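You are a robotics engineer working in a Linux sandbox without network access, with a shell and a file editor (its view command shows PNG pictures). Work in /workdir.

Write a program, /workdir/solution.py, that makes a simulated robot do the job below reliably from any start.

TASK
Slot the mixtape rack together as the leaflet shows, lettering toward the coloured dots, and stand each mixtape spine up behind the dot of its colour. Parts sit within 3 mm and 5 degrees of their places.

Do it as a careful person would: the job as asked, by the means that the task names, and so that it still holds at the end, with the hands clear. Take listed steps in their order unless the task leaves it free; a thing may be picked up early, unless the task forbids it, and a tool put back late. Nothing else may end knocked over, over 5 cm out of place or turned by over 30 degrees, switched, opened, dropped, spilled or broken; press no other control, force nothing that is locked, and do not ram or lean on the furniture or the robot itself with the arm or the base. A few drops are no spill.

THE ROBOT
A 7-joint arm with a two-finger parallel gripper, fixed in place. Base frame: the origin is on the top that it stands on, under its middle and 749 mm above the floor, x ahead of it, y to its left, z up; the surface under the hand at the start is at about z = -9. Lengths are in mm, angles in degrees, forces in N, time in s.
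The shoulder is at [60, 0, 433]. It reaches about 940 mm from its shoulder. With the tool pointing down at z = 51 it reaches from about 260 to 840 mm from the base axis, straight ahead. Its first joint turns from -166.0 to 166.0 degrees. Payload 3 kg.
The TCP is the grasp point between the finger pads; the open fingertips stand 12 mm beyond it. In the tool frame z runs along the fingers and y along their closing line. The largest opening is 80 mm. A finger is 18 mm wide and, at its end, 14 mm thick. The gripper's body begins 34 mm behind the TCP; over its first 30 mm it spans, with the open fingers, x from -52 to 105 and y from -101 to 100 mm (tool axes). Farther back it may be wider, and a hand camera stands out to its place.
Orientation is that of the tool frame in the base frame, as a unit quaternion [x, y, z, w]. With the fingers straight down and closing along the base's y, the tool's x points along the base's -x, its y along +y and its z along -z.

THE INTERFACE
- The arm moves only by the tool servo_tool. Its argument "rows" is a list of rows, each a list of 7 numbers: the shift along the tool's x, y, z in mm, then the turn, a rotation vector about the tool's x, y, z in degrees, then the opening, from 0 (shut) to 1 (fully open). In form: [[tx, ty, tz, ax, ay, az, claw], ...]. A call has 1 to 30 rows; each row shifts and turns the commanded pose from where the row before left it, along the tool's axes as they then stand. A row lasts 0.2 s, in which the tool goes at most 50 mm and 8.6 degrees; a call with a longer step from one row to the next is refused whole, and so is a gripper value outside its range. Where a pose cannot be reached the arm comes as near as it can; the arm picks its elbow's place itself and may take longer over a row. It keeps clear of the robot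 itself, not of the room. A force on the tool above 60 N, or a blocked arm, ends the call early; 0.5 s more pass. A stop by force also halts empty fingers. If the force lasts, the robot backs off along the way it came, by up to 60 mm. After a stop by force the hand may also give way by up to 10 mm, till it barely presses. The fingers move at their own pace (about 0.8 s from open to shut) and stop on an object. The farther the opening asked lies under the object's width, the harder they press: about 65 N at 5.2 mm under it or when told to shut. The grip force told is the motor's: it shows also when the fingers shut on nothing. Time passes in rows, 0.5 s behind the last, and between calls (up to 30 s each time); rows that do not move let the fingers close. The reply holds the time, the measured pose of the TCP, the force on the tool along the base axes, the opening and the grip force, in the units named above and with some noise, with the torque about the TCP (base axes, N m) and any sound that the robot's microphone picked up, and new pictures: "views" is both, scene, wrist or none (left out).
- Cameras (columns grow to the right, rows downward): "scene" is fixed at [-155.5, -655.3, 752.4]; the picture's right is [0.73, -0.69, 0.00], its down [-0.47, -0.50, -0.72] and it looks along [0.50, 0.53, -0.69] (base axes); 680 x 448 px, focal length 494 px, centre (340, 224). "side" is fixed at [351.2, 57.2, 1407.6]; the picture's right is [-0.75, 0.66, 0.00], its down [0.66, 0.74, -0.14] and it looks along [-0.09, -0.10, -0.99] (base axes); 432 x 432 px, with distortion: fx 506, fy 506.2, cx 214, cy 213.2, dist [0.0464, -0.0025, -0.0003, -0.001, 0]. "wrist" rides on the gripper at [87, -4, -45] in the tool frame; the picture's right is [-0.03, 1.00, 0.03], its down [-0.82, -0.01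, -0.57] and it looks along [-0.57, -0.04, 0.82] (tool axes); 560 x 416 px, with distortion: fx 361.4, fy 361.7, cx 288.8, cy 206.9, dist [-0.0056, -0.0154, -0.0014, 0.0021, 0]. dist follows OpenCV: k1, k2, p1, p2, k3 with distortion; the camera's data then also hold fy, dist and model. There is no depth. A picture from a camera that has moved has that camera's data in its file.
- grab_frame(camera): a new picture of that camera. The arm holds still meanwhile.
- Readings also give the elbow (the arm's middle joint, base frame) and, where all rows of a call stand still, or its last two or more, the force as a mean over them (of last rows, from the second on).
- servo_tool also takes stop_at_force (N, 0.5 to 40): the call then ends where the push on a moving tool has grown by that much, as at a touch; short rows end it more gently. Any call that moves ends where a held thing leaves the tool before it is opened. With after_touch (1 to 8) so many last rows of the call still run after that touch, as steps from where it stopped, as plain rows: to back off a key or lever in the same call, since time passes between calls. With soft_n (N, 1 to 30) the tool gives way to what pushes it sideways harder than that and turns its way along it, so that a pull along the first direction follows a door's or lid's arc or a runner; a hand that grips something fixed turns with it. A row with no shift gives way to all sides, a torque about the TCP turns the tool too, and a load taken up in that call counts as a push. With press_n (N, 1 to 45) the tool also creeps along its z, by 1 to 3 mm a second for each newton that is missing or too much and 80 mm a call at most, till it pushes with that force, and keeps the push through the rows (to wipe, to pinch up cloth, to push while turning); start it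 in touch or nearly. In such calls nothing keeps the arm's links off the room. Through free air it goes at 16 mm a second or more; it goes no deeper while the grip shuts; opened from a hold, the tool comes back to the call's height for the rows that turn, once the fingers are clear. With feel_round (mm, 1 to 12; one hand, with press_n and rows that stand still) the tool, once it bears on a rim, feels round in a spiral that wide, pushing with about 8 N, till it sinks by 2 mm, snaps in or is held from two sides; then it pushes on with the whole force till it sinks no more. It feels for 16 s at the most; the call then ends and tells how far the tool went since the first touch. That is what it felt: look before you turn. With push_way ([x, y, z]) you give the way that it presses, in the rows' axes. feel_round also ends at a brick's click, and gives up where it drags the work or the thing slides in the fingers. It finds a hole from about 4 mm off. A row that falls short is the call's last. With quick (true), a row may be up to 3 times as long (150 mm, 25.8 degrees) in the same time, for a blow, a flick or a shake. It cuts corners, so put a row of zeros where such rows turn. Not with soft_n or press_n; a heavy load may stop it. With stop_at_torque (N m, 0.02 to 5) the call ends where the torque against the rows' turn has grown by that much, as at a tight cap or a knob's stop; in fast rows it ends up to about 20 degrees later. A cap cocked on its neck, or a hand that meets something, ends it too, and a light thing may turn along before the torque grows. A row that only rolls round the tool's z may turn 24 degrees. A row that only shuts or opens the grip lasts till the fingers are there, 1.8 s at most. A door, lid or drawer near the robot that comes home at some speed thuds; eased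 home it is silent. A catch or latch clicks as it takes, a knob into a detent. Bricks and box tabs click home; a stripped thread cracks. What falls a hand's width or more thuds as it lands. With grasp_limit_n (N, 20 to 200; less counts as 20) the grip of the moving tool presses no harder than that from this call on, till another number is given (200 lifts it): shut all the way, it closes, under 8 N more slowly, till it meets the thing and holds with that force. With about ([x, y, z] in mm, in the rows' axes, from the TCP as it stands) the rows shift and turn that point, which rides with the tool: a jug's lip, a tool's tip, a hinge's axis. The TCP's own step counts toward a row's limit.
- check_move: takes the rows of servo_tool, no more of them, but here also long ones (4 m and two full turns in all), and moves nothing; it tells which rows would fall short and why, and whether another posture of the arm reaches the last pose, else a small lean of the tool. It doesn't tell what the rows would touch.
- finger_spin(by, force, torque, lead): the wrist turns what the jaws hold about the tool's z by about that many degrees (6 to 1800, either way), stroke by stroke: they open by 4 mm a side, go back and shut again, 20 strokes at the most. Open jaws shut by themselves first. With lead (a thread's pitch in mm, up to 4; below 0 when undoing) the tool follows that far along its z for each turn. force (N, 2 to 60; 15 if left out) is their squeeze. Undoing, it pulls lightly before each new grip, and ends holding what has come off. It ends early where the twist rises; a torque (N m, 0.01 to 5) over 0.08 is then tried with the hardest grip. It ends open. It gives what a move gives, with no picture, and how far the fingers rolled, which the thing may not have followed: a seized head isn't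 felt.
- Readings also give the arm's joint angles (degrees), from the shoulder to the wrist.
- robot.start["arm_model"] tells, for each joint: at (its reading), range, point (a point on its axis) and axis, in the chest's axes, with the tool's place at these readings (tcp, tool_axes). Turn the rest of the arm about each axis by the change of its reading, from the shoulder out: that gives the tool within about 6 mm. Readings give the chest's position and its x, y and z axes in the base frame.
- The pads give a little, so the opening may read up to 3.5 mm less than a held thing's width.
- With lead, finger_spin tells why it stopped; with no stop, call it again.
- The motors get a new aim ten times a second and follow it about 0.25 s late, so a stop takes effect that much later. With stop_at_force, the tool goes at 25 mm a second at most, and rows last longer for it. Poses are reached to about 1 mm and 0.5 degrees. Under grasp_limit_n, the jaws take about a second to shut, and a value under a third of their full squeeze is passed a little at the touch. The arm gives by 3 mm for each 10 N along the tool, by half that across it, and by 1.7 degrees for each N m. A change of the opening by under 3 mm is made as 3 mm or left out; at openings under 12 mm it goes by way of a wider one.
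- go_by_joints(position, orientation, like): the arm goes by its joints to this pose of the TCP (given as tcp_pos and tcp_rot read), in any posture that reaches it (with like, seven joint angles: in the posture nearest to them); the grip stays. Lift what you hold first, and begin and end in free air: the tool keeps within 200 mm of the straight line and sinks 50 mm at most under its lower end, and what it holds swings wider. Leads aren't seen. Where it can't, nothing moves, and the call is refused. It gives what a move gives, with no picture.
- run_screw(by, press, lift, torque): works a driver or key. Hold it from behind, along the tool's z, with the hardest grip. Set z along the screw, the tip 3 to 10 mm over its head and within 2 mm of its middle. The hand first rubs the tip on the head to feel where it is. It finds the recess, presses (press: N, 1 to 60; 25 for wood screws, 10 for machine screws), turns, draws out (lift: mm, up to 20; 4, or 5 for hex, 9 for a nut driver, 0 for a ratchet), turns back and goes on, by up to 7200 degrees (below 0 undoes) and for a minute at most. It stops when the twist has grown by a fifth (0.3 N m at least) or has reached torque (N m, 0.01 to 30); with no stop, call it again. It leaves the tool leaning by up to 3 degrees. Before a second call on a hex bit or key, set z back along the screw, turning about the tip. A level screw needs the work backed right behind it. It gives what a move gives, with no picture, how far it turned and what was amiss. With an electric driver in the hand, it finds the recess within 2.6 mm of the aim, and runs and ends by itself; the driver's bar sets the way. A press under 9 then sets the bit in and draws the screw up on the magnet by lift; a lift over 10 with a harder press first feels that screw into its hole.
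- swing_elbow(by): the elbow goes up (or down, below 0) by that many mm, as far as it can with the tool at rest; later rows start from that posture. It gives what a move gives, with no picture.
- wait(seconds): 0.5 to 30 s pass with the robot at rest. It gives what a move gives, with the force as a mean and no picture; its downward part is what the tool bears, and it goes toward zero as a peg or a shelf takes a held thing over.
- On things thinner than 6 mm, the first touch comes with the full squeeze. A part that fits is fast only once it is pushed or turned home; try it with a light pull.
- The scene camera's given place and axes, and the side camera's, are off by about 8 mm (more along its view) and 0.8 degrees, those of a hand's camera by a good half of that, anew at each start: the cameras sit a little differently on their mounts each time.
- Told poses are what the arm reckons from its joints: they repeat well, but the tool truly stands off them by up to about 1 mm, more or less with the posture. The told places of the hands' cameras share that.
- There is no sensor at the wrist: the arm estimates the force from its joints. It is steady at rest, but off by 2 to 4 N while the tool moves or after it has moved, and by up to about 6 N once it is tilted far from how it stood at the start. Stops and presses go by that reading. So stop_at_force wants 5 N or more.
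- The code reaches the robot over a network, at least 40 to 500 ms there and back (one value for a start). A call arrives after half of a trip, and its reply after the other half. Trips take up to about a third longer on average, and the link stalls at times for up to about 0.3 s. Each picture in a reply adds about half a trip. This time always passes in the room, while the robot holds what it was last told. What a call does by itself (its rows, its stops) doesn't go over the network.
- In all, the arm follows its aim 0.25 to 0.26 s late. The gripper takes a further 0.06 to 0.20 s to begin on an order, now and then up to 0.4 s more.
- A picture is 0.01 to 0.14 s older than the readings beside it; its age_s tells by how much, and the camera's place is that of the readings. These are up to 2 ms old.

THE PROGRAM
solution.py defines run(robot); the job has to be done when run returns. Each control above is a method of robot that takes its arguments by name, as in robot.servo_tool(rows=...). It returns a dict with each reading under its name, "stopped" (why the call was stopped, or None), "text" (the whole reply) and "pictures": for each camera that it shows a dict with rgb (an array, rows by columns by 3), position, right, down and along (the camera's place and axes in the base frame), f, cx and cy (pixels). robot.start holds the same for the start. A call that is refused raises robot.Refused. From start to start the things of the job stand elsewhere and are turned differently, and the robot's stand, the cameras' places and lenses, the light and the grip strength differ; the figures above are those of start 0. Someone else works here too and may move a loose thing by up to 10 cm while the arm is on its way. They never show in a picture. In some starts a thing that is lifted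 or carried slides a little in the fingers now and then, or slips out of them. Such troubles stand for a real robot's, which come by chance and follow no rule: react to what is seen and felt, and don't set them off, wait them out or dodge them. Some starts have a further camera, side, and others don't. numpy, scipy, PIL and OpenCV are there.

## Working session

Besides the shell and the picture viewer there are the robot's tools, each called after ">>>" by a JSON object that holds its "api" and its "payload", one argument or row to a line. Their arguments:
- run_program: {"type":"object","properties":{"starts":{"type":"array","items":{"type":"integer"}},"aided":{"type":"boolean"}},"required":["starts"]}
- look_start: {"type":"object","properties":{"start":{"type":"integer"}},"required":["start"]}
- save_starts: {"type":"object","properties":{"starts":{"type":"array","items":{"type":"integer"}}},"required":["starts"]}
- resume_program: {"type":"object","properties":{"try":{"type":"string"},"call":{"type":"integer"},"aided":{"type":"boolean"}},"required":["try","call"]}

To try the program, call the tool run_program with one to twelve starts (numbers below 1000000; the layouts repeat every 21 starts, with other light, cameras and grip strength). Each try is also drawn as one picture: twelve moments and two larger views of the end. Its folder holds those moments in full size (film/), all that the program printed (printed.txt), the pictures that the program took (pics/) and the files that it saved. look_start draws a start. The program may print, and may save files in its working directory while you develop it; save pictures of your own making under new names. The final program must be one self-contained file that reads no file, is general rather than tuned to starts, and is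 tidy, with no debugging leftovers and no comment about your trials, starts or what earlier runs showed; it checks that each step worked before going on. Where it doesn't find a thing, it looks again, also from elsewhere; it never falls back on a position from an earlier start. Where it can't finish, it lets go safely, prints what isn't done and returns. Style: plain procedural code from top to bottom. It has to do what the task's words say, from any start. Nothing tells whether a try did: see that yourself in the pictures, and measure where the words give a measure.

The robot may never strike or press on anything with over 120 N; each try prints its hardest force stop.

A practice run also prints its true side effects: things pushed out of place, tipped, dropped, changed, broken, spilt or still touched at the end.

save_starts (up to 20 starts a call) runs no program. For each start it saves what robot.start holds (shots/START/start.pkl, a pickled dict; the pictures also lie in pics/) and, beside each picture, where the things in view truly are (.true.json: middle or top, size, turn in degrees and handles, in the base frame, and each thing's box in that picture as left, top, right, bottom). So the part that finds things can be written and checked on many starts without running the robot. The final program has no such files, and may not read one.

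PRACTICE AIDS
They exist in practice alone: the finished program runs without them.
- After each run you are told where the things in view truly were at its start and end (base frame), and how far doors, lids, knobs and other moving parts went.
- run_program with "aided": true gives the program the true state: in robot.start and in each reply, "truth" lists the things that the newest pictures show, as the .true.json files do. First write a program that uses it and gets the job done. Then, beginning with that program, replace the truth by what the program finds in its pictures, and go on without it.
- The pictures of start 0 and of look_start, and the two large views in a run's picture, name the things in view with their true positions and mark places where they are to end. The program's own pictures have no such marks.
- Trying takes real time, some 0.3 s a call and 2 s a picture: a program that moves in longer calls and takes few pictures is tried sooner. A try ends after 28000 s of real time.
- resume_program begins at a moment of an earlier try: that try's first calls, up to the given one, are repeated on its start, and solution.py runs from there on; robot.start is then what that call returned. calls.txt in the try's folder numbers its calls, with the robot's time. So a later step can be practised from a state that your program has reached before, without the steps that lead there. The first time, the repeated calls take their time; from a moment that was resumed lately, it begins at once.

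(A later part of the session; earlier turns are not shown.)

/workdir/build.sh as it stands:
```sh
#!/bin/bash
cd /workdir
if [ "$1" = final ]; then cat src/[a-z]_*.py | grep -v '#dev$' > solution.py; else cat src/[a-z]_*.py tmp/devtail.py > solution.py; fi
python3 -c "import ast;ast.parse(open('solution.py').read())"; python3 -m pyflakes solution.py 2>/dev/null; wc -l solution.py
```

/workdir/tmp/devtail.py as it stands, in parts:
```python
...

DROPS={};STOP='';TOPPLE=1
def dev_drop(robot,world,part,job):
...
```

```bash
cd /workdir && cat src/i_work.py
```

```text
# ---------------------------------------------------------------- taking a part and putting it in

# Heights over its seat at which a part is aimed a last time and at which its way down is corrected.
STAGES = {"divider": (40, 31, 23, 19), "sign": (50, 41, 28, 22), "rail": (50, 41, 28, 22), "tape": (58, 52, 16, 4)}
# Heights over its seat under which a part has entered its joint, and under which it may be let go.
ENTERED = {"divider": 14.2, "sign": 26, "rail": 26, "tape": 9}
SET = {"divider": 5, "sign": 12, "rail": 12, "tape": 3.5}
BOARD_PROBES = [(x, 0) for x in (0, 4, -4, 8, -8, 12, -12)]
PROBES = {"divider": [(0, 0), (0, 0), (1.5, 0), (-1.5, 0), (0, 0.8), (0, -0.8), (3, 0), (-3, 0)],
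          "sign": BOARD_PROBES, "rail": BOARD_PROBES, "tape": [(0, 0), (0, 0), (2, 1), (-2, -1), (3, -1), (-3, 1)]}
LENGTHWISE = [shift(x=side * x) for x in (5, 10, 16, 22, 28) for side in (-1, 1)]
AROUND = [shift(x, y) for x in (0, -4, 4) for y in (0, -3, 3, -6, 6)][1:]
LEANS = [turn(x=side * lean) for lean in (5, 10, 15, 22, 30) for side in (-1, 1)]
RIDING_HIGH = [shift(z=3) @ turn(y=pitch) for pitch in (-3, 3)]
SLIDES = [shift(x, 0, z) @ turn(y=pitch) for pitch in (0, -4, 4) for z in range(0, -16, -3) for x in (0, -3, 3, -7, 7)]


def lower(robot, world, poses, force, pace=1.2):
    """Lowers the tool in stages, each making up for the error of the last. Tells whether it got to the end."""
    for pose in poses:
        world["aim"] = world["tool"]
        if not slide(robot, world, (pose, pace), stop_at_force=force):
            return False
    return True


def over(tool, *heights):
    """Poses over one of the tool. They lie as straight up as can be without a shift along the fingers' closing line."""
    up = unit(np.array([0, 0, 1]) - tool[2, 1] * tool[:3, 1])
    return [shift(*up * height) @ tool for height in heights]


def pressing_poses(world, thing, spot, doubt, stroke):
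    """The ways to set the fingertips on a spot with room for a stroke, as (price, tool's pose, posture over it)."""
    stroke = [shift(*part) for part in np.linspace(stroke, 0, int(np.linalg.norm(stroke) // 25) + 1)]
    way = np.array(stroke + [shift(z=height) for height in (25, 50, 75)])
    boxes, choices = surroundings(world, thing), []
    for angle, lean in itertools.product(range(0, 360, 30), (0, -15, 15)):
        tool = raised(spot @ turn(z=angle) @ turn(y=180 + lean) @ shift(z=-12), 8 * np.sin(np.radians(abs(lean))))
        gap = min(box_gap(way @ tool, HAND, boxes + [bounds(world, thing)]).min(),
                  box_gap(way @ tool, fingers(0), boxes).min() + 10)
        cost, postures = posture_chain(world, way @ tool, HAND) if gap > 3 else (np.inf, [])
        if len(postures) == len(way):
            choices.append((cost + abs(lean) + 20 * max(1 - gap / (10 + doubt), 0), tool, postures[-1]))
    return choices


def hover(robot, world, thing, spot, doubt, stroke=(0, 0, 0)):
    """Brings the fingertips together and over a spot. Returns the tool's pose at the spot."""
    choices = pressing_poses(world, thing, spot, doubt, stroke)
    if not choices:
        raise Trouble("the fingers can't reach the spot to press on")
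    _, tool, posture = min(choices, key=lambda choice: choice[0])
    set_opening(robot, world, 1.2)
    travel(robot, world, posture)
    slide(robot, world, (raised(tool, doubt + 4), 5), stop_at_force=12)
    return tool


def press(robot, world, thing, spot, force, doubt):
    """Presses the fingertips on a spot whose height is known to within `doubt`. Returns how much higher it is felt."""
    tool, felt = hover(robot, world, thing, spot, doubt), [np.inf]
    while len(felt) < 6 and not (len(felt) > 1 and abs(felt[-1] - felt[-2]) < 0.7):
        lower(robot, world, [raised(tool, -doubt - 0.4 * force)], force, 1.5)
        if not world["reply"]["stopped"]:
            felt.append(np.inf)
            break
        felt.append(world["tool"][2, 3] - tool[2, 3])
        slide(robot, world, (raised(tool, felt[-1] + 3), 2))
    log("  felt", np.array(felt))  #dev
    slide(robot, world, (raised(tool, 75), 15))
    if felt[-1] > doubt + 2:
        raise Trouble("the fingers did not meet the spot where it was seen")
    return felt[-1]


def look_at_board(robot, world, board):
    """Measures the sign or the rail from both sides. The sign's frame is set so that its lettering faces -y."""
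    views = views_of(robot, world, board["pose"], [(0, 0, 370, bearing, 18) for bearing in (90, -90)])
    if views and not refit(world, views, board, STANDING_SPREAD[board["kind"]], LENGTHWISE):
        raise Trouble("it is not where it was")
    if board["kind"] == "sign":
        front, back = (lettering(world, views, board, side) for side in (-1, 1))
        log("lettering", front, back)  #dev
        if front is None and back is None:
            raise Trouble("neither of its faces can be seen")
        if (front or 0.07) < (back or 0.07):
            board["pose"] = board["pose"] @ turn(z=180)


def holds(world, part):
    return abs(world["reply"]["gripper_width"] - part["move"]["span"] + 1) < 3


def check_hold(world, part):
    if not holds(world, part):
        raise Trouble("the fingers don't hold it")


def pull_free(robot, world, part):
    """Draws a held part out of its holder. One that is wedged askew would lift the tray, so it is tipped out."""
    tool, length = world["aim"], size_of(world, part["kind"])[0]
    if slide(robot, world, (raised(tool, 6), 1.5), (raised(tool, 18), 3), stop_at_force=9):
        return
    pose = tool @ part["pose"]
    straighten = turn(z=-np.clip((heading(world["kit"]) - heading(pose) + 45) % 90 - 45, -2, 2))
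    for end in sorted((-1, 1), key=lambda end: -end * inverse(part["pose"])[0, 3]):
        check_hold(world, part)
        slide(robot, world, (tool, 2), stop_at_force=20)
        corner = pose @ shift(x=end * length / 2)
        for angle in (6.5, 8.5, 11):
            log("  stuck", world["reply"]["force"], world["reply"]["gripper_width"], world["reply"]["stopped"])  #dev
            tipped = raised(corner, -1.5) @ turn(y=end * angle) @ inverse(corner) @ tool
            slide(robot, world, (tipped, 0.8), (tipped @ straighten, 1), stop_at_force=28)
            if world["reply"]["stopped"]:
                break
            if world["reply"]["force"][2] > -9 and slide(robot, world, (raised(world["aim"], 16), 2), stop_at_force=9):
                return
    raise Trouble("it is stuck in its holder")


def look_closely(robot, world, part):
    """Measures a part from where the hand stands over it."""
    before = part["pose"]
    if part.get("fallen"):
        spread, nudges, least = np.full(6, 0.7), (), 0.7
    elif is_board(part):
        spread, nudges, least = (0.3, 1, 0.5, 0.7, 0.1, 1), (shift(y=1.5), shift(y=-1.5)), 0.57
    else:
        spread, nudges, least = STANDING_SPREAD[part["kind"]], AROUND + LENGTHWISE, 0.7
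    if not refit(world, [snap(robot, world)], part, spread, nudges, least) or apart(before, part["pose"])[0] > 7:
        forget(world, part)
        raise Trouble("it is not where it was")


def take(robot, world, part, job, move):
    """Grips a part and lifts it."""
    hold, lean = move["hold"], inverse(part["pose"]) @ move["from"]
    postures = ladder(world, part["kind"], hold, move["from"], move["way"])[1]
    way = move["way"][:len(postures) - 1]
    log("take", part["kind"], six_of(hold), six_of(lean)[3], move["goal"], len(way), round(move["price"], 1))  #dev
    job["failed grips"].append(hold)
    set_opening(robot, world, 44 if move["span"] < 25 else 80)
    travel(robot, world, postures[:5][-1])
    job["failed grips"].pop()
    look_closely(robot, world, part)
    tool = part["pose"] @ lean @ hold
    set_opening(robot, world, min(move["round"] + finger_room(world, part, tool, move["round"]), 80))
    stages = over(tool, 32, 27, 22, 0)
    world["way back"] = stages[:1] + [step @ tool for step in way[2:5]]
    if slide(robot, world, (raised(way[1] @ stages[0], -20), 5), stop_at_force=8):
        if not lower(robot, world, stages[1:], 8, 1.5 if part.get("fallen") else 4):
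            log("  short", world["reply"]["text"][:200].replace("\n", " "))  #dev
            lower(robot, world, [tool], 8, 1.5)
    if apart(tool, world["tool"])[0] > 3.5 or not move["span"] - 4 < set_opening(robot, world, 0) < move["round"] + 2:
        log("  missed", six_of(inverse(tool) @ world["tool"]), world["reply"]["gripper_width"], world["reply"]["force"])  #dev
        job["failed grips"].append(hold)
        raise Trouble("the fingers did not get round it")
    log("  width", world["reply"]["gripper_width"], round(move["span"], 1), world["reply"]["force"])  #dev
    part["move"] = dict(move, way=way, lean=tilt(lean), **{"from": part["pose"] @ lean})
    part.update(held=True, job=None,
                pose=pose_of(six_of(inverse(world["tool"]) @ tool) * [1, 0, 1, 0, 1, 0]) @ inverse(hold))
    pull_free(robot, world, part)
    slide(robot, world, *[(step @ tool, 5) for step in way[1:]], stop_at_force=10)
    log("  lifted", world["reply"]["force"], world["reply"]["gripper_width"], world["reply"]["stopped"])  #dev
    dev_drop(robot, world, part, job)  #dev
    check_hold(world, part)
    if world["reply"]["stopped"] or world["reply"]["force"][2] < -12:
        raise Trouble("it caught on something")


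def look_at_held(robot, world, part):
    """Measures how a part sits in the fingers: as at the last look, or slid from its grip. Returns the picture."""
    check_hold(world, part)
    if is_board(part):
        spread, slips = (0.01, 0.5, 0.6, 0.15, 0.4, 0.15), [shift(y=0.8), shift(y=-0.8)] + SLIDES[::5]
    elif abs(part["pose"][1, 1]) > 0.7 and part["move"]["lean"] > 10:
        rolls = [turn(x=share * part["move"]["lean"]) for share in (-1, 1, -0.5, 0.5)]
        spread, slips = (1.5, 2, 1.5, 3, 1.5, 0.2), rolls + SLIDES
    elif abs(part["pose"][1, 1]) > 0.7:
        spread, slips = (1.5, 0.5, 1.5, 0.2, 1.5, 0.2), SLIDES
    else:
        spread, slips = (1.5, 1.5, 0.5, 0.5, 0.2, 1.5), [UPRIGHT @ slip @ inverse(UPRIGHT) for slip in SLIDES]
    pivot = guess(part["kind"], part["pose"], 0, True)["pivot"]
    as_gripped = inverse(part["move"]["hold"] @ part["pose"] @ pivot) @ pivot
    view = snap(robot, world)
    refit(world, [view], part, spread, [as_gripped @ slip for slip in slips])
    true_error(world, part)  #dev
    return view


def push_home(robot, world, part, home):
    """Lowers the held part into its seat, gently till it has entered its joint. Returns how far it stays above."""
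    kind = part["kind"]
    lower(robot, world, [raised(home, height) for height in STAGES[kind][1:] + (-2,)], 9)
    left = world["tool"][2, 3] - home[2, 3]
    log("  end", six_of(inverse(home) @ world["tool"]), world["reply"]["stopped"], world["reply"]["force"])  #dev
    for force in (20, 30, 40):
        if left > ENTERED[kind] or (left < 1 and (force > 20 or kind == "tape")):
            break
        lower(robot, world, [raised(home, -3 - 0.35 * force)], force, 1)
        left = world["tool"][2, 3] - home[2, 3]
        log("  pressed", force, six_of(inverse(home) @ world["tool"]), world["reply"]["stopped"], world["reply"]["force"])  #dev
    return world["tool"][2, 3] - home[2, 3]


def let_go(robot, world, part, pose):
    part.update(held=False, pose=pose)
    span = part["move"]["span"]
    set_opening(robot, world, min(span + max(finger_room(world, part, world["tool"], span), 4), 80))
    slide(robot, world, (over(world["aim"], 26)[0], 4), stop_at_force=10)
    slide(robot, world, (raised(world["aim"], 46), 15))


def carry(robot, world, part, job, pose):
    """Takes the held part through free air to over a pose."""
    postures = ladder(world, part["kind"], inverse(part["pose"]), pose, WAY_IN)[1]
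    job["failed grips"].append(part["move"]["hold"])
    if len(postures) < 4:
        raise Trouble("this grip doesn't reach its place")
    travel(robot, world, postures[-1])
    job["failed grips"].pop()


def bring_over(robot, world, part, job):
    """Carries the held part over its seat, also if the rack has been moved. Returns the tool's pose at the seat."""
    for _ in range(3):
        carry(robot, world, part, job, seats(world, job)[part["move"]["goal"]])
        find_rack(world, [look_at_held(robot, world, part)])
        home = seats(world, job)[part["move"]["goal"]] @ inverse(part["pose"])
        if np.linalg.norm((home - world["tool"])[:2, 3]) < 10 and apart(home, world["tool"])[1] < 5:
            return home
    raise Trouble("the rack keeps showing in other places")


def put_in(robot, world, part, job):
    kind, number = part["kind"], part["move"]["goal"]
    for probe in PROBES[kind]:
        home = bring_over(robot, world, part, job)
        top = world["tool"][2, 3] - home[2, 3]
        clear_of_sign = shift(*world["base"]["pose"][:3, 0] * -6 * (kind == "tape")) @ home
        slide(robot, world, (raised(clear_of_sign, top), 3), (raised(clear_of_sign, STAGES[kind][0]), 5),
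              stop_at_force=9)
        view = look_at_held(robot, world, part)
        if kind != "tape":
            find_rack(world, [view])
        home = seats(world, job)[number] @ shift(*probe) @ inverse(part["pose"])
        if apart(home, clear_of_sign)[0] < 15 + np.linalg.norm(probe):
            left = push_home(robot, world, part, home)
            check_hold(world, part)
            if left < SET[kind]:
                part.update(job=job, fallen=False, stray=False)
                return let_go(robot, world, part, raised(seats(world, job)[number], max(left, 0)))
        slide(robot, world, (raised(world["aim"], top + home[2, 3] - world["tool"][2, 3]), 5), stop_at_force=15)
    raise Trouble("it does not go in")


def look_at_fallen(robot, world, part):
    """Measures from all sides a part that lies or stands outside the holders."""
    frame = shift(*bounds(world, part)[0][:3, 3] - [0, 0, 30]) @ turn(z=heading(world["kit"]))
    distance = 220 + size_of(world, part["kind"])[0] / 2.5
    views = views_of(robot, world, frame, [(0, 0, distance, bearing, 28) for bearing in (45, 135, -135, -45)])
    nudges = [pose_of(np.eye(6)[axis] * step) for axis in range(6) for step in (-5, 5)]
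    if not (views and refit(world, views, part, FALLEN_SPREAD, nudges, world["good match"] - 0.05)):
        world["phantoms"].append(bounds(world, part)[0])
        forget(world, part)
        raise Trouble("it is not where it was")
    part["colours"] = []
    read_tapes(world, views)


def stand_up(robot, world, part, job):
    """Sets a part down on a flat spot of the tray, upright or a step nearer to that. Tells whether a grip was found."""
    places = standing_places(world, part)
    move = best_move(world, part, all_grips(world, part), places, job["failed grips"]) if places else None
    if move is None:
        return False
    place = places[move["goal"]][1]
    log("stand up", tilt(part["pose"]), "to", six_of(inverse(world["kit"]) @ place))  #dev
    take(robot, world, part, job, move)
    carry(robot, world, part, job, place)
    look_at_held(robot, world, part)
    tool = place @ inverse(part["pose"])
    if slide(robot, world, (raised(tool, 25), 5), stop_at_force=8):
        lower(robot, world, over(tool, 8, -6), 6, 0.7)
    check_hold(world, part)
    log("  set down", six_of(inverse(tool) @ world["tool"]), world["tool"][2, 3] - tool[2, 3], world["reply"]["stopped"], world["reply"]["force"])  #dev
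    if world["tool"][2, 3] - tool[2, 3] > 4.5:
        world["bad spots"].append(bounds(world, dict(part, pose=place)))
        raise Trouble("something is in the way where it was to stand")
    let_go(robot, world, part, place)
    part["fallen"], job["failed grips"] = True, []
    return True


def drag_free(robot, world, part, job):
    """Draws a part by a fingertip so that the hand gets room for a grip, and looks again. Tells whether it could."""
    plan = righting_stroke(world, part, job["failed strokes"]) or freeing_stroke(world, part, job["failed strokes"])
    if plan is None:
        return False
    middle, stroke = plan
    job["failed strokes"].append(stroke)
    along = part["pose"][:3, 0] * size_of(world, part["kind"])[0]
    spots = [shift(*middle + share * along) for share in (0, -0.2, 0.2, -0.3, 0.3, -0.42, 0.42)]
    spot = next((spot for spot in spots if pressing_poses(world, part, spot, 6, stroke)), None)
    if spot is None:
        return len(job["failed strokes"]) % 4 > 0 and drag_free(robot, world, part, job)
    lower(robot, world, [raised(hover(robot, world, part, spot, 6, stroke), -5)], 6, 0.7)
    tool, force = world["tool"], np.array(world["reply"]["force"])
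    count = int(np.linalg.norm(stroke) // 16) + 1
    for _ in range(count):
        world["aim"] = world["tool"]
        slide(robot, world, (shift(*stroke / count) @ world["aim"], 3), press_n=7, push_way=(-tool[2, :3]).tolist())
        if world["reply"]["stopped"] or (force - world["reply"]["force"]) @ unit(stroke) > 9:
            break
    log("  dragged", stroke, (world["tool"] - tool)[:3, 3], world["reply"]["stopped"], world["reply"]["force"])  #dev
    job["failed grips"], world["aim"] = [], world["tool"]
    slide(robot, world, (raised(world["aim"], 75), 10))
    forget(world, part)
    look_round(robot, world, world["tool"][:3, 3], ALL_SIDES, world["good match"])
    true_changes(world)  #dev
    return True


def seat_of(world, part):
    return min(seats(world, part["job"]), key=lambda seat: apart(seat, part["pose"])[1])


def misfit(world, part):
    """How far the two lower corners of a part in the rack are from their places, along the part's axes."""
    corners = np.array([(-0.5, 0, 0), (0.5, 0, 0)]) * size_of(world, part["kind"])
    return moved(inverse(seat_of(world, part)) @ part["pose"], corners) - corners


def sits_right(world, part):
    off = misfit(world, part)
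    return np.linalg.norm(off.mean(0)) < 2.7 and abs(off).max() < 3.5


def seen_in_seat(world, views, part):
    """Measures the rack and a part in it, which may stand high or aslant. Tells whether it is there."""
    length = size_of(world, part["kind"])[0]
    tilts = [shift(z=rise) @ turn(y=side * np.degrees(2 * rise / length)) for rise in (3, 6, 10) for side in (-1, 0, 1)]
    find_rack(world, views)
    part["pose"] = seat_of(world, part)
    seen = refit(world, views, part, SEATED_SPREAD[part["kind"]], tilts)
    log("  misfit", misfit(world, part).ravel())  #dev
    return seen


def settle(robot, world, part):
    """Looks at a part that has been let go in the rack, and presses down an end of it that stands high."""
    length, _, height = size_of(world, part["kind"])
    if not is_board(part) and seen_in_seat(world, [snap(robot, world)], part) and abs(misfit(world, part)).max() < 1.6:
        return
    for force, tolerated in ((20, 1.6), (30, 2), (36, 2.3), (36, 2.3), (0, np.inf)):
        plan = [(0, part["job"]["at"][1], 320, bearing, 36) for bearing in (-30, 30)]
        views = views_of(robot, world, world["base"]["pose"], plan)
        if not (views and seen_in_seat(world, views, part)):
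            forget(world, part)
            raise Trouble("it isn't seen in its place")
        off = misfit(world, part)
        if off[:, 2].max() < tolerated:
            break
        spot = part["pose"] @ shift(0.32 * length * np.clip(off[1, 2] - off[0, 2], -1, 1), 0, height)
        press(robot, world, part, spot, force, 6 + off[:, 2].max())
    if not sits_right(world, part):
        part["sits wrong"] = part["kind"] == "tape"
        raise Trouble("it doesn't sit right")


# ---------------------------------------------------------------- the job

RACK_VIEWS = [(0, 90, 340, -30, 30), (0, 0, 380, 0, 10), (0, -90, 340, 30, 30)]
# Places round the base at which to look for a part that is missing, and where along the tray each kind's holder is.
SEARCH = [(0, 0), (0, 300), (0, -300), (-170, 0), (-150, 400), (-150, -400), (150, -450), (100, 480)]
HOLDER_Y = {"divider": 300, "sign": 0, "rail": 0, "tape": -300}


def sort_tapes(world):
    """Gives each mixtape that has no bay yet, or was lost and found again, the free bay whose dot is most like it."""
    tapes = parts_of(world, "tape")
    if tapes:
        unlike = ((tints([typical(tape["colours"]) for tape in tapes])[:, None] - world["dots"]) ** 2).sum(2)
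        given = [[tape.get("bay") == bay and not tape.get("stray") for bay in BAYS] for tape in tapes]
        for tape, number in zip(tapes, linear_sum_assignment(unlike - 100 * np.array(given))[1]):
            tape["bay"] = BAYS[number]


def in_the_way(world, job):
    """The parts that have fallen on a job's seat or over it."""
    seat = bounds(world, {"kind": job["kind"], "pose": seats(world, job)[0]})
    return [thing for thing in world["things"] if thing.get("fallen") and not thing["held"]
            and box_gap([np.eye(4)] + WAY_IN, [seat], [bounds(world, thing)]).min() < 1]


def part_for(world, job):
    """The part for a job. Of like ones, that which is in or on the job's seat already, else the nearest that stands."""
    seat = seats(world, job)[0]
    if job["kind"] == "tape":
        return next((tape for tape in parts_of(world, "tape") if tape.get("bay") == job["at"][1]), None)
    free = ([part for part in in_the_way(world, job) if part["kind"] == job["kind"]]
            or [part for part in parts_of(world, job["kind"]) if (part.get("job") or job) is job])
    return min(free, key=lambda part: apart(part["pose"], seat)[0] + 9 * tilt(part["pose"]), default=None)


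def search(robot, world, job):
    """Looks in one place after another, and less strictly each time, till the part for a job is known."""
    spots = sorted(SEARCH, key=lambda spot: abs(spot[0]) + abs(spot[1] - HOLDER_Y[job["kind"]]) / 2)
    for step, (x, y) in enumerate(spots + spots[:3]):
        if not missing(world, "tape"):
            sort_tapes(world)
        if part_for(world, job):
            break
        look_round(robot, world, moved(world["kit"], [(x, y, 0)])[0], ALL_SIDES, world["good match"] - 0.012 * step)
    if job["kind"] == "tape":
        sort_tapes(world)
    return part_for(world, job)


def is_in_seat(world, part, job):
    """Whether a part is so near to its seat that at most a push is wanting."""
    offs = [apart(part["pose"] @ turn(z=angle), seats(world, job)[0]) for angle in (0, 180)]
    return any(distance < 18 and angle < (6 if part["kind"] == "tape" else 15) for distance, angle in offs)


def do_job(robot, world, job):
    """Gets a job's part into its seat. Tells whether that could be begun: the part may be lost or out of reach."""
    forget(world, job.pop("out of reach", None))
    for step in range(8):
        part = search(robot, world, job)
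        if not part:
            break
        if is_in_seat(world, part, job) and not part.pop("sits wrong", False):
            part.update(job=job, fallen=False, stray=False)
            settle(robot, world, part)
            return True
        part["job"] = None
        if tilt(part["pose"]) < 5 and any(other is not part for other in in_the_way(world, job)):
            break
        if part.get("fallen"):
            look_at_fallen(robot, world, part)
            if search(robot, world, job) is not part:
                continue
        if is_board(part):
            look_at_board(robot, world, part)
        move = move_to_seat(world, part, job)
        if move:
            take(robot, world, part, job, move)
            put_in(robot, world, part, job)
        elif step > 0 and tilt(part["pose"]) < 5:
            break
        elif len(job["failed grips"]) > 1 and drag_free(robot, world, part, job):
            continue
        elif not stand_up(robot, world, part, job) and not drag_free(robot, world, part, job):
            break
    job["out of reach"] = part
    print(f"{job['name']}: " + ("no grip brings it to its place" if part else "it isn't seen anywhere"))
    log("TROUBLE", job["name"], "no grip" if part else "not seen")  #dev
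    return False


def rise(robot, world):
    """Takes the hand up from the work, by the way that it came down."""
    legs = [(pose, 4) for pose in world.pop("way back", [])
            if pose[2, 3] > world["tool"][2, 3] and apart(pose, world["tool"])[0] < 110]
    last = legs[-1][0] if legs else world["aim"]
    slide(robot, world, *legs, (raised(last, max(world["floor"] + 230 - last[2, 3], 0)), 5), stop_at_force=12)


def back_off(robot, world):
    """Frees the hand and takes it up. A part that it still holds is put back where it came from."""
    part = next((thing for thing in world["things"] if thing["held"]), None)
    if part and holds(world, part):
        origin, way = part["move"]["from"], part["move"]["way"]
        tools = [step @ origin @ inverse(part["pose"]) for step in way[::-1] + [shift(z=-6)]]
        if np.linalg.norm((tools[-1] - world["tool"])[:2, 3]) > 50:
            rise(robot, world)
            postures = ladder(world, part["kind"], inverse(part["pose"]), origin, way)[1]
            if len(postures) < 4:
                raise Trouble("it can't be put back")
            travel(robot, world, postures[-1])
        slide(robot, world, *[(tool, 2) for tool in tools if tool[2, 3] < world["tool"][2, 3]], (tools[-1], 2),
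              stop_at_force=8)
        let_go(robot, world, part, origin)
    elif part:
        forget(world, part)
    if world["opening"] == 0 and world["reply"]["gripper_width"] > 1:
        set_opening(robot, world, min(world["reply"]["gripper_width"] + 5, 80))
    rise(robot, world)


def work_at(robot, world, job):
    """Tries a job till it is done, with a fresh look round after each trouble. Tells whether it is done."""
    for _ in range(8):
        try:
            if "trouble at" in world:
                back_off(robot, world)
                look_round(robot, world, world.pop("trouble at"), ALL_SIDES, world["good match"])
                true_changes(world)  #dev
            return do_job(robot, world, job)
        except (Trouble, robot.Refused) as trouble:
            print(f"{job['name']}: {trouble}")
            log("TROUBLE", job["name"], trouble, six_of(world["tool"]))  #dev
            dev_trouble()  #dev
            world.setdefault("trouble at", world["tool"][:3, 3])
    return False


def urgency(world, job):
    """How much harder a mixtape is to put in once the other bays are full."""
    tape = part_for(world, job)
    now = tape and move_to_seat(world, tape, job)
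    if not now:
        return -np.inf
    others = [guess("tape", seats(world, dict(job, at=(0, bay)))[0], 0) for bay in BAYS if bay != tape["bay"]]
    later = move_to_seat(dict(world, things=world["things"] + others), tape, job)
    return later["price"] - now["price"] if later else np.inf


def jobs_left(world, jobs):
    return [job for job in jobs
            if not any(part.get("job") is job and sits_right(world, part) for part in world["things"])]


def build(robot, world, jobs):
    """Puts the rack together in its order and fills it. Then checks it all, and mends what is amiss."""
    for _ in range(4):
        if not jobs_left(world, jobs):
            break
        for kind in ("divider", "sign", "rail", "tape"):
            left = [job for job in jobs_left(world, jobs) if job["kind"] == kind]
            if kind == "tape":
                left.sort(key=lambda job: -urgency(world, job))
            if not all([work_at(robot, world, job) for job in left]):
                break
        back_off(robot, world)
        views = views_of(robot, world, world["base"]["pose"], RACK_VIEWS)
        take_stock(world, views, world["good match"])
        read_tapes(world, views)
        world["phantoms"] = []
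        log("FINAL", np.array([np.linalg.norm(misfit(world, part).mean(0)) for part in world["things"] if part.get("job")]))  #dev


def run(robot):
    DEV["robot"] = robot  #dev
    places = [("divider", f"divider {number}", (0, y)) for number, y in enumerate(SLOTS[::-1], 1)]
    places += [("sign", "the sign", (NOTCH_X, 0)), ("rail", "the front rail", (-NOTCH_X, 0))]
    places += [("tape", f"the mixtape for dot {number}", (0, y)) for number, y in enumerate(BAYS, 1)]
    jobs = [{"kind": kind, "name": name, "at": at, "failed grips": [], "failed strokes": []}
            for kind, name, at in places]
    mount = inverse(told_tool(robot.start)) @ told_camera(robot.start["pictures"]["wrist"])
    world = {"told_mount": mount, "opening": 80, "bad spots": [], "phantoms": []}
    note(world, robot.start, told_tool(robot.start))
    for _ in range(3):
        try:
            if "dots" not in world:
                world.update(mount=mount, scale=0.97, things=[], floor=300, headroom=0)
                slide(robot, world, (raised(world["aim"], max(380 - world["aim"][2, 3], 0)), 30))
                survey(robot, world)
            build(robot, world, jobs)
            break
        except (Trouble, robot.Refused) as trouble:
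            print(f"Trouble: {trouble}")
            log("TROUBLE", trouble)  #dev
    try:
        back_off(robot, world)
    except (Trouble, robot.Refused) as trouble:
        print(f"The hand could not be taken clear: {trouble}")
    left = [job["name"] for job in jobs_left(world, jobs)]
    print("Not done: " + ", ".join(left) if left else "The rack is built and all mixtapes are in their places.")
```

```bash
cd /workdir && sed -n '655,726p' runs/038_start1018/log.txt | cut -c1-200; grep -n 'TROUBLE' runs/038_start1018/log.txt | cut -c1-160 | tail -14; ls runs/038_start1018
```

```text
take tape [-14.0 0.0 63.7 0.0 180.0 0.0] 0.0 1 8 2.7
 snap 114 t 1372.2
  refit tape  [-0.1 -1.1 0.3 -0.3 -0.1 0.0] 0.98 39
  width 16.1 16.6 [-0.6, 1.7, 0.5]
  !! 1387.1 {'stopped in row 1': 'the held thing left the tool; the commanded pose is now the measured one'} [374.4, 35.8, 87.5]
  lifted [-0.9, 1.3, -2.2] 0.0 stopped in row 1: the held thing left the tool; the commanded pose is now the measured one
TROUBLE the mixtape for dot 4 the fingers don't hold it [374.4 35.8 87.5 5.2 179.8 0.2]
 snap 115 t 1401.5
 snap 116 t 1408.9
 snap 117 t 1412.5
 snap 118 t 1415.7
  refit base  [0.9 -0.2 -1.2 -0.0 -0.1 -0.2] 0.92 635
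  refit tape  [-0.1 0.0 0.4 -0.3 0.2 -0.1] 0.92 113
  refit tape  [0.1 -0.1 0.0 -0.1 0.0 0.2] 0.97 116
  refit tape  [0.0 0.0 0.0 -0.0 -0.0 -0.0] 0.0 0
  refit tape  [-1.0 0.1 -0.3 0.2 0.0 0.2] 0.94 30
  refit tape  [0.0 0.0 0.0 -0.0 -0.0 0.0] 0.0 0
  refit tape  [0.0 0.0 0.0 0.0 0.0 0.0] 0.0 0
  refit tape  [-0.4 -0.8 -0.4 -0.3 0.1 -0.1] 0.95 87
  refit tape  [0.0 0.0 0.0 -0.0 -0.0 0.0] 0.0 0
cand tape 0.51 0.96 92 [386.7 34.9 5.4 0.1 -0.0 176.5]
take tape [14.0 0.0 63.7 -180.0 0.0 0.0] -0.0 0 8 2.7
 snap 119 t 1422.7
  refit tape  [-0.3 0.2 0.0 -0.0 0.2 0.0] 0.96 39
  width 16.7 16.6 [-0.1, 2.1, -0.3]
  lifted [0.0, 1.7, -3.6] 16.7 None
 snap 120 t 1446.1
  refit tape held [0.0 0.3 0.1 -0.1 0.0 -0.0] 0.97 22
  true [0.3 -0.8 -0.2] 0 0.303
  refit base  [-0.5 0.4 0.8 0.0 0.0 0.3] 0.91 255
 snap 121 t 1451.1
  refit tape held [-0.0 0.0 0.2 -0.0 0.3 -0.0] 0.91 13
  true [0.5 -0.6 0.0] 0 0.303
  end [-0.3 -0.7 -0.1 -0.0 -0.5 -0.0] None [-1.5, 0.4, 3.8]
 snap 122 t 1473.2
  refit base  [-0.6 0.1 -0.0 0.2 0.1 -0.1] 0.86 213
  refit tape  [0.4 -0.0 -0.1 0.2 0.0 0.1] 0.88 20
  misfit [0.4 -0.1 -0.0 0.4 0.1 -0.1]
take tape [-14.0 0.0 63.7 0.0 180.0 0.0] -0.0 1 8 4.0
 snap 123 t 1485.1
  refit tape  [0.3 0.3 -0.4 0.2 0.1 0.1] 0.93 39
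  width 16.4 16.6 [0.2, 0.8, -1.3]
  stuck [-1.3, 0.8, -1.0] 16.4 None
  lifted [-1.5, 0.4, -3.7] 16.4 None
 snap 124 t 1517.7
  refit tape held [0.2 -0.0 -0.4 0.5 0.7 0.0] 0.91 22
  true [-0.6 -0.3 0.3] 1 0.303
  refit base  [0.1 -0.5 -0.2 -0.1 0.1 0.0] 0.93 230
 snap 125 t 1522.5
  refit tape held [-0.7 -0.3 0.4 0.2 0.3 0.1] 0.91 14
  true [-0.1 0.4 1.2] 1 2.303
  end [0.2 -0.4 -0.2 0.3 0.0 -0.0] STOP [-0.1, 1.4, 0.4]
 snap 126 t 1544.5
  refit base  [-0.2 0.2 -0.0 0.0 -0.0 -0.1] 0.84 188
  refit tape  [0.1 0.2 -0.0 -0.1 0.0 -0.5] 0.93 20
  misfit [0.1 0.6 0.0 0.1 -0.2 -0.0]
 snap 127 t 1551.5
 snap 128 t 1554.7
 snap 129 t 1560.0
 snap 130 t 1561.9
  refit tape  [-0.1 0.6 -0.2 0.4 -0.1 -0.1] 0.93 126
take tape [0.0 0.0 63.7 -179.3 0.0 15.7] 0.0 1 7 18.6
  refused [-19.1 -13.9 -10.8 162.9 6.0 45.6 -167.1] [30.6 16.0 -37.4 166.5 -139.6 -14.2 -44.0] it found no way there; nothing moved
  refused [-3.5 0.9 -14.9 164.8 -67.0 15.7 -105.4] [30.6 16.0 -37.4 166.5 -139.6 -14.2 -44.0] it found no way there; nothing moved
  refused [11.3 8.5 -24.0 165.6 -103.6 0.8 -74.6] [30.6 16.0 -37.4 166.5 -139.6 -14.2 -44.0] it found no way there; nothing moved
  refused [22.1 12.3 -32.0 166.2 -120.7 -6.9 -60.2] [30.6 16.0 -37.4 166.5 -139.6 -14.2 -44.0] it found no way there; nothing moved
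  refused [30.1 14.3 -39.5 167.6 -124.9 -11.0 -58.5] [30.6 16.0 -37.4 166.5 -139.6 -14.2 -44.0] it found no way there; nothing moved
  refused [34.2 15.5 -43.0 167.9 -128.4 -13.2 -56.0] [30.6 16.0 -37.4 166.5 -139.6 -14.2 -44.0] it found no way there; nothing moved
  refused [31.9 15.8 -39.5 166.9 -135.1 -13.9 -48.6] [30.6 16.0 -37.4 166.5 -139.6 -14.2 -44.0] it found no way there; nothing moved
TROUBLE the mixtape for dot 8 the arm refused a move (it found no way there; nothing moved) [207.1 30.5 148.1 -178.6 5.6 14.0]
  !! 1581.4 {'out of reach, approached as far as the arm can': "row 12 (row 12: the arm would meet the robot's body; short by 5.0 mm and 0.0 degrees)"} [206.3, 30.4, 200.1]
 snap 131 t 1586.5
780:TROUBLE the mixtape for dot 8 the arm refused a move (it found no way there; nothing moved) [217.5 37.9 141.8 -177.9 3.2 17.9]
807:TROUBLE the mixtape for dot 8 the arm refused a move (it found no way there; nothing moved) [223.8 38.7 141.7 -178.1 3.0 17.5]
835:TROUBLE the mixtape for dot 8 the arm refused a move (it found no way there; nothing moved) [218.6 35.6 144.3 -179.2 9.0 7.2]
862:TROUBLE the mixtape for dot 8 the arm refused a move (it found no way there; nothing moved) [210.4 40.6 140.9 -177.6 3.0 17.7]
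889:TROUBLE the mixtape for dot 8 the arm refused a move (it found no way there; nothing moved) [237.0 24.0 148.7 177.8 -9.6 5.5]
915:TROUBLE the mixtape for dot 8 the fingers did not get round it [214.1 26.7 134.5 -179.5 4.1 0.5]
937:TROUBLE the mixtape for dot 9 the fingers don't hold it [392.7 -13.8 162.5 -1.8 -160.4 -11.8]
1064:TROUBLE the mixtape for dot 8 the arm refused a move (it found no way there; nothing moved) [212.8 34.5 144.0 -179.5 9.0 7.0]
1091:TROUBLE the mixtape for dot 8 the arm refused a move (it found no way there; nothing moved) [230.9 27.3 149.1 178.3 -9.1 6.8]
1118:TROUBLE the mixtape for dot 8 the arm refused a move (it found no way there; nothing moved) [222.6 31.1 148.9 178.4 -8.6 6.4]
1143:TROUBLE the mixtape for dot 8 the arm refused a move (it found no way there; nothing moved) [243.7 2.9 143.1 178.2 -5.7 14.3]
1168:TROUBLE the mixtape for dot 8 the fingers did not get round it [227.4 25.6 105.3 -179.1 4.0 -15.8]
1195:TROUBLE the mixtape for dot 8 it caught on something [209.6 31.0 131.9 177.0 -4.8 -16.0]
1236:TROUBLE the mixtape for dot 8 the fingers did not get round it [200.4 28.4 146.2 -178.9 5.0 15.8]
calls.txt
end.pkl
film
film.png
log.txt
pics
printed.txt
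snaps.pkl
solution.py
survey.pkl
```

```bash
cd /workdir && sed -i 's/TOPPLE=1/TOPPLE=0/' tmp/devtail.py && grep -n 'def freeing_stroke' -A42 src/h_grasp.py && grep -n 'def righting_stroke' -A24 src/h_grasp.py
```

```text
217:def freeing_stroke(world, thing, tried):
218-    """The spot on a fallen part and the shift that best draws it to where a grip across it has room, or None.
219-
220-    A part that leans on something is drawn lengthwise only, and as far as it goes if there is no such room.
221-    """
222-    pose, half = bounds(world, thing)
223-    if abs(pose[2, 1]) < 0.4 or abs(pose[2, 0]) > 0.55 or is_board(thing) or pose[2, 3] > world["level"] + 38:
224-        return None
225-    flat, boxes, choices = abs(pose[2, 1]) > 0.87, surroundings(world, thing), []
226-    under_side = pose[2, 3] - half[1] if flat else world["level"]
227-    tool = shift(*pose[:2, 3], under_side + 14) @ turn(z=heading(pose)) @ turn(y=180)
228-    lengthwise = heading(pose) + np.array([0, 4, -4, 180, 184, 176])
229-    angles = heading(world["kit"]) + np.arange(0, 360, 15) if flat else lengthwise
230-    for angle, distance in itertools.product(angles, (28, 42, 60, 80, 105, 130, 160, 190)):
231-        stroke = turn(z=angle)[:3, 0] * distance
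232-        way = [shift(*part) for part in np.linspace(0, stroke, 8)]
233-        gaps, steps = (box_gap(way, [(raised(pose, 2), half)], some)
234-                       for some in (obstacles(dict(world, floor=-400), thing), tray_boxes(world)))
235-        if gaps.min() > min(gaps[0], 8) - 1:
236-            price = (distance / 60 + 8 * (steps.min() < min(steps[0], 0) - 1) + 6 * times_tried(stroke, tried)
237-                     + 3 * (not could_be_there(world, dict(thing, pose=way[-1] @ thing["pose"]), 0)))
238-            at_most = np.inf if flat else 20 - distance / 30
239-            choices.append((price + min(rough_price(world, boxes, way[-1] @ tool, 80), at_most), stroke))
240-    price, stroke = min(choices, key=lambda choice: choice[0], default=(np.inf, None))
241-    spot = pose[:3, 3] + ([0, 0, half[1] / abs(pose[2, 1])] if flat else to_highest_edge(pose, half))
242-    return (spot, stroke) if price < 21 else None
243-
244-
245-def move_to_seat(world, thing, job):
246-    goals = [(0, seat) for seat in seats(world, job)]
247-    for leans in ((0,), (-3, 3, -6, 6)) if tilt(thing["pose"]) < 20 else ():
248-        move = best_move(world, thing, upright_grips(world, thing, leans), goals, job["failed grips"])
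249-        if move:
250-            return move
251-    if is_board(thing) and thing.get("fallen"):
252-        return best_move(world, thing, all_grips(world, thing), goals, job["failed grips"])
253-    return None
254-
255-
207:def righting_stroke(world, thing, tried):
208-    """The spot on a leaning mixtape's highest edge and the shift of that spot which tips it upright, or None."""
209-    pose, half = bounds(world, thing)
210-    to_edge, back = to_highest_edge(pose, half), unit(pose[:3, 1] * pose[2, 1] * [1, 1, 0])
211-    leaning = abs(pose[2, 0]) <= 0.2 and 0.24 < abs(pose[2, 1]) < 0.65
212-    if thing["kind"] != "tape" or not leaning or times_tried(back, tried):
213-        return None
214-    return pose[:3, 3] + to_edge - 4 * back, back * (1.6 * half[1] - 2 * to_edge @ back)
215-
216-
217-def freeing_stroke(world, thing, tried):
218-    """The spot on a fallen part and the shift that best draws it to where a grip across it has room, or None.
219-
220-    A part that leans on something is drawn lengthwise only, and as far as it goes if there is no such room.
221-    """
222-    pose, half = bounds(world, thing)
223-    if abs(pose[2, 1]) < 0.4 or abs(pose[2, 0]) > 0.55 or is_board(thing) or pose[2, 3] > world["level"] + 38:
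224-        return None
225-    flat, boxes, choices = abs(pose[2, 1]) > 0.87, surroundings(world, thing), []
226-    under_side = pose[2, 3] - half[1] if flat else world["level"]
227-    tool = shift(*pose[:2, 3], under_side + 14) @ turn(z=heading(pose)) @ turn(y=180)
228-    lengthwise = heading(pose) + np.array([0, 4, -4, 180, 184, 176])
229-    angles = heading(world["kit"]) + np.arange(0, 360, 15) if flat else lengthwise
230-    for angle, distance in itertools.product(angles, (28, 42, 60, 80, 105, 130, 160, 190)):
231-        stroke = turn(z=angle)[:3, 0] * distance
```

```bash
cd /workdir && cat src/e_arm.py
```

```text
# ---------------------------------------------------------------- the arm and what it must keep clear of

def box(x0, x1, y0, y1, z0, z1):
    low, high = np.array([x0, y0, z0], float), np.array([x1, y1, z1], float)
    return shift(*(low + high) / 2), (high - low) / 2


SHOULDER, UPPER_ARM, FOREARM, WRIST = np.array([(60, 0, 433), (82.5, 0, 316), (-82.5, 0, 384), (-88, 0, 207)])
JOINT_RANGE = np.array([(-164, 164), (-99, 99), (-164, 164), (30, 174), (-164, 164), (-33, 125), (-209, 119)], float)
STAND = [box(-195, 150, -130, 215, 70, 100), box(-95, 132, -80, 80, 100, 240), box(-190, -135, 145, 200, 100, 1000)]
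HAND = [box(-27, 27, -102, 102, -60, -34), box(-32, 32, -102, 102, -105, -60), box(-45, 45, -92, 92, -150, -105),
        box(-53, -25, -19, 19, -95, -51), box(62, 116, -22, 22, -85, -38), box(25, 70, -10, 10, -100, -62)]
# Balls round the links: the link's number, the middle in the link's frame, the radius.
BALLS = np.array([(1, 0, -75, 0, 58), (1, 0, -25, 0, 60), (1, 0, -30, -70, 60), (1, 0, 0, -120, 60),
                  (1, 0, 0, -170, 60), (2, 0, 25, 0, 60), (2, 0, 75, 0, 58), (2, 0, 30, 70, 60),
                  (2, 0, 0, 120, 58), (2, 0, 0, 170, 58), (3, 0, 0, 230, 58), (3, 82, 55, 316, 56),
                  (4, 0, -55, 0, 56), (4, -80, 0, 80, 58), (5, 0, 0, -230, 56), (5, 0, 45, -170, 48),
                  (5, 0, 85, -110, 36), (5, 0, 90, -55, 38), (5, 0, 82, 0, 50), (5, 0, 35, 0, 50),
                  (6, 0, -5, 0, 50), (6, -88, 0, -35, 48), (6, -88, 0, 25, 48)], float)
TRUNK, FAR_LINKS = BALLS[:, 0] <= 2, BALLS[:, 0] >= 5


def about(axis, angles):
    """Rotation matrices about y (axis 1) or z (axis 2) for angles in radians."""
    angles = np.asarray(angles, float)
    i, j = (axis + 1) % 3, (axis + 2) % 3
    matrix = np.zeros(angles.shape + (3, 3))
    matrix[..., axis, axis] = 1
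    matrix[..., i, i] = matrix[..., j, j] = np.cos(angles)
    matrix[..., j, i], matrix[..., i, j] = np.sin(angles), -np.sin(angles)
    return matrix


def arm_at(postures):
    """The tool's poses and the balls' middles for rows of joint angles."""
    angles = np.radians(np.atleast_2d(postures))
    rotation, origin = np.eye(3), np.tile(SHOULDER, (len(angles), 1))
    balls = np.zeros((len(angles), len(BALLS), 3))
    for joint, offset in enumerate((None, None, UPPER_ARM, FOREARM, None, WRIST, None)):
        rotation = rotation @ about(2 - joint % 2, angles[:, joint])
        own = BALLS[:, 0] == joint + 1
        balls[:, own] = origin[:, None] + BALLS[own, 1:4] @ rotation.transpose(0, 2, 1)
        if offset is not None:
            origin = origin + rotation @ offset
    tools = np.tile(np.eye(4), (len(angles), 1, 1))
    tools[:, :3, :3], tools[:, :3, 3] = rotation, origin
    return tools, balls


def postures_for(tool, step=3.0):
    """Rows of joint angles that bring the tool to a pose, one for each `step` of the last joint and each branch."""
    q7 = np.radians(np.repeat(np.arange(*JOINT_RANGE[6], step), 4))
    wrist_branch, shoulder_branch = np.tile([1, 1, -1, -1], len(q7) // 4), np.tile([1, -1], len(q7) // 2)
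    sixth = tool[:3, :3] @ about(2, -q7)
    span = np.einsum("nij,ni->nj", sixth, tool[:3, 3] - sixth @ WRIST - SHOULDER)
    upper, fore = np.linalg.norm(UPPER_ARM), np.linalg.norm(FOREARM)
    with np.errstate(invalid="ignore"):
        q4 = (np.arccos(((span ** 2).sum(1) - upper ** 2 - fore ** 2) / (2 * upper * fore))
              + np.arccos(UPPER_ARM @ FOREARM / upper / fore))
        in_fourth = about(1, -q4) @ UPPER_ARM + FOREARM
        q6 = (wrist_branch * np.arccos(in_fourth[:, 2] / np.hypot(span[:, 0], span[:, 2]))
              - np.arctan2(span[:, 0], span[:, 2]))
        in_fifth = np.einsum("nij,nj->ni", about(1, q6), span)
        q5 = np.arctan2(0, in_fourth[:, 0]) - np.arctan2(in_fifth[:, 1], in_fifth[:, 0])
        third = sixth @ about(1, -q6) @ about(2, -q5) @ about(1, -q4)
        q2 = shoulder_branch * np.arccos(third[:, 2, 2])
        q1 = np.arctan2(shoulder_branch * third[:, 1, 2], shoulder_branch * third[:, 0, 2])
        q3 = np.arctan2(shoulder_branch * third[:, 2, 1], -shoulder_branch * third[:, 2, 0])
        postures = (np.degrees(np.c_[q1, q2, q3, q4, q5, q6, q7]) - JOINT_RANGE[:, 0]) % 360 + JOINT_RANGE[:, 0]
        return postures[np.all((postures > JOINT_RANGE[:, 0] + 2) & (postures < JOINT_RANGE[:, 1] - 2), 1)]


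def stacked(boxes):
    return np.array([pose for pose, _ in boxes]), np.array([half for _, half in boxes])


def box_gap(carriers, carried, boxes):
    """For each carrier pose, the least gap between the boxes that it carries and the fixed boxes."""
    (own, own_half), (fixed, fixed_half) = stacked(carried), stacked(boxes)
    relative = inverse(np.asarray(carriers)[:, None] @ own)[:, :, None] @ fixed
    other = np.swapaxes(relative[..., :3, :3], -1, -2)
    crossed = np.cross(np.eye(3)[:, None], other[..., None, :, :]).reshape(other.shape[:-2] + (9, 3))
    axes = np.concatenate([np.broadcast_to(np.eye(3), other.shape), other, unit(crossed + 1e-6)], -2)
    gaps = (abs(axes @ relative[..., :3, 3:]) - abs(axes) @ own_half[:, None, :, None]
            - abs(axes @ relative[..., :3, :3]) @ fixed_half[:, :, None])
    return gaps.max((3, 4)).min((1, 2))


def ball_gap(middles, radii, boxes):
    poses, halves = stacked(boxes)
    beyond = abs(moved(inverse(poses), middles[:, None])) - halves[:, None]
    return (np.linalg.norm(np.maximum(beyond, 0), axis=-1) - radii).min((1, 2))


def arm_gap(postures, boxes, carried):
    """For each posture, the least gap of the links to the boxes, the stand, each other and what the tool carries."""
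    tools, balls = arm_at(postures)
    radii = BALLS[:, 4]
    between = np.linalg.norm(balls[:, TRUNK, None] - balls[:, None, FAR_LINKS], axis=-1)
    return np.min([ball_gap(balls[:, ~TRUNK], radii[~TRUNK], boxes + STAND),
                   ball_gap(moved(inverse(tools), balls[:, TRUNK]), radii[TRUNK], carried),
                   (between - radii[TRUNK, None] - radii[FAR_LINKS]).min((1, 2))], 0)


def awkwardness(postures):
    """Least with the elbow up and all joints far from their ends."""
    room = np.minimum(postures - JOINT_RANGE[:, 0], JOINT_RANGE[:, 1] - postures)
    q2, q3 = np.radians(postures[:, 1:3]).T
    return (3 * (np.maximum(1 - room / [25, 25, 25, 12, 25, 25, 25], 0) ** 2).sum(1)
            + 2 * (np.sin(q2) * np.sin(q3)) ** 2 + (postures[:, 2] / 110) ** 2 + (postures[:, 4] / 110) ** 2
            + 6 * (abs(postures[:, 4]) > 90))
```

```bash
cd /workdir && cp -r src tmp/src_bak_038 && ./build.sh final && cat > tmp/lint.py <<'E'
import ast,builtins,sys,re,symtable
src=open('solution.py').read()
t=ast.parse(src)
top=set()
for n in t.body:
    if isinstance(n,(ast.FunctionDef,ast.ClassDef)): 
        if n.name in top: print('dup',n.name)
        top.add(n.name)
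    elif isinstance(n,ast.Assign):
        for x in n.targets:
            for y in ast.walk(x):
                if isinstance(y,ast.Name): top.add(y.id)
    elif isinstance(n,(ast.Import,ast.ImportFrom)):
        for a in n.names: top.add((a.asname or a.name).split('.')[0])
used=set()
def walk(tab):
    for s in tab.get_symbols():
        if s.is_referenced() and (s.is_global()): used.add(s.get_name())
        if tab.get_type()=='function' or str(tab.get_type()).endswith('FUNCTION') or str(tab.get_type())=='function':
            if s.is_local() and not s.is_referenced() and s.get_name() not in('_','.0'):
                free=any(s.get_name() in [q.get_name() for q in c.get_symbols() if q.is_free()] for c in tab.get_children())
                if not free: print('unused local',tab.get_name(),s.get_name())
    for c in tab.get_children(): walk(c)
walk(symtable.symtable(src,'s','exec'))
print('undefined',[u for u in used if u not in top and not hasattr(builtins,u)])
print('unused',[u for u in top if u not in used])
print('long',[i+1 for i,l in enumerate(src.split('\n')) if len(l)>120])
E
python3 tmp/lint.py; grep -n -i -E '\blog\(|DEV|#dev|open\(|pickle|truth|trial|earlier' solution.py; head -40 solution.py
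```

```text
2034 solution.py
unused local genexpr corners
unused local visible world
unused local visible finger
unused local all_hits world
unused local all_hits things
unused local all_hits others
unused local all_hits reach
unused local fit t
unused local top_lines points
unused local poses_along rolls
unused local poses_along edge
unused local lookalikes thickness
unused local find_fallen tangents
unused local parts_of kind
unused local obstacles but
unused local rows_to opening
unused local look cost
unused local patch_colours world
unused local patch_colours points
unused local dottiness world
unused local dottiness views
unused local dottiness base
unused local views_of robot
unused local views_of world
unused local views_of frame
unused local calibrated number
unused local read_dots views
unused local forget thing
unused local rack_shape back
unused local way_out sideways
unused local rough_price boxes
unused local rough_price width
unused local over up
unused local look_at_held as_gripped
unused local look_at_fallen distance
unused local drag_free middle
unused local drag_free along
unused local seen_in_seat length
unused local in_the_way seat
unused local is_in_seat world
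unused local is_in_seat job
undefined ['pitch', 'z', 'y', 'kind', 'lean', 'side', 'x', 'height']
unused ['run']
long []
592:    trials, parts = [part for _, part in sorted(found, key=lambda entry: -entry[0])], []
594:        for part in itertools.islice((part for part in trials if could_lie_there(world, part, others)), 10):
599:        trials = [other for part in parts[:2] if part["match"] > 0.55 for other in lookalikes(world, part)]
986:    colours = sorted((np.median(patch, 0) for patch in patches), key=lambda colour: -np.ptp(np.log(colour)))
991:    return np.median([np.ptp(np.log(ring_colour(world, views, base, bay, 2)
1025:                      key=lambda trial: trial[0]["base"]["match"])
1112:        trial = dict(guess(thing["kind"], thing["pose"] @ pivot @ nudge @ inverse(pivot), spread, thing["held"]),
1114:        fit(world, [dict(view) for view in views], [trial], others,
1117:            first = best = trial
1118:        elif evidence(trial) > evidence(best) + 0.04 * best["shown"] + 0.7:
1119:            best = trial if not thing["held"] or has_slid(first, trial) else best
1120:        if first["match"] > 0.87 or trial["shown"] < 2 or (thing["held"] and best["match"] > 0.95):
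1215:    palest = min(colours, key=lambda colour: np.ptp(np.log(colour)))
1216:    colours = np.array(colours) / (palest if np.ptp(np.log(palest)) < 0.2 else 1)
1229:    contrasts = [abs(np.diff(np.log(patch[:, 0] + 25))).mean() for patch in patch_colours(world, facing, points)]
"""Slots the mixtape rack together and stands each mixtape behind the dot of its colour.

Lengths are in mm and angles in degrees. A pose is a 4 x 4 matrix. A part's own frame has its origin in
the middle of its lower edge, x along it, y through its thickness and z up. The base has its dots at -x.
"""
import itertools

import cv2
import numpy as np
from scipy.optimize import linear_sum_assignment
from scipy.sparse.csgraph import dijkstra
from scipy.spatial import cKDTree
from scipy.spatial.transform import Rotation


# ---------------------------------------------------------------- poses

def shift(x=0.0, y=0.0, z=0.0):
    pose = np.eye(4)
    pose[:3, 3] = x, y, z
    return pose


def turn(x=0.0, y=0.0, z=0.0):
    pose = np.eye(4)
    pose[:3, :3] = Rotation.from_rotvec([x, y, z], degrees=True).as_matrix()
    return pose


def pose_of(six):
    return shift(*six[:3]) @ turn(*six[3:])


def six_of(pose):
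    return np.r_[pose[:3, 3], Rotation.from_matrix(pose[:3, :3]).as_rotvec(degrees=True)]


def inverse(pose):
    return np.linalg.inv(pose)
```

```bash
cd /workdir && cat > tmp/lint.py <<'E'
import ast,builtins
src=open('solution.py').read()
t=ast.parse(src)
top=set()
for n in t.body:
    if isinstance(n,(ast.FunctionDef,ast.ClassDef)): 
        if n.name in top: print('dup',n.name)
        top.add(n.name)
    elif isinstance(n,ast.Assign):
        for x in n.targets:
            for y in ast.walk(x):
                if isinstance(y,ast.Name): top.add(y.id)
    elif isinstance(n,(ast.Import,ast.ImportFrom)):
        for a in n.names: top.add((a.asname or a.name).split('.')[0])
allloads={n.id for n in ast.walk(t) if isinstance(n,ast.Name) and isinstance(n.ctx,ast.Load)}
for f in t.body:
    st={n.id for n in ast.walk(f) if isinstance(n,ast.Name) and isinstance(n.ctx,ast.Store)}|{n.arg for n in ast.walk(f) if isinstance(n,ast.arg)}|{n.name for n in ast.walk(f) if isinstance(n,(ast.ExceptHandler,ast.FunctionDef)) and n is not f and n.name}
    ld={n.id for n in ast.walk(f) if isinstance(n,ast.Name) and isinstance(n.ctx,ast.Load)}
    u=[x for x in ld if x not in st and x not in top and not hasattr(builtins,x)]
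    if u: print('undefined',getattr(f,'name',f.lineno),u)
    if isinstance(f,ast.FunctionDef):
        u=[x for x in st-ld if x!='_']
        if u: print('unused local',f.name,u)
        u=[x for x in st if x in top]
        if u: print('shadows',f.name,u)
print('unused',top-allloads)
print('long',[i+1 for i,l in enumerate(src.split('\n')) if len(l)>120])
E
python3 tmp/lint.py
```

```text
shadows edge_hits ['lower']
shadows way_is_clear ['rise']
shadows route ['rise']
shadows seen_in_seat ['rise']
unused {'run'}
long []
```

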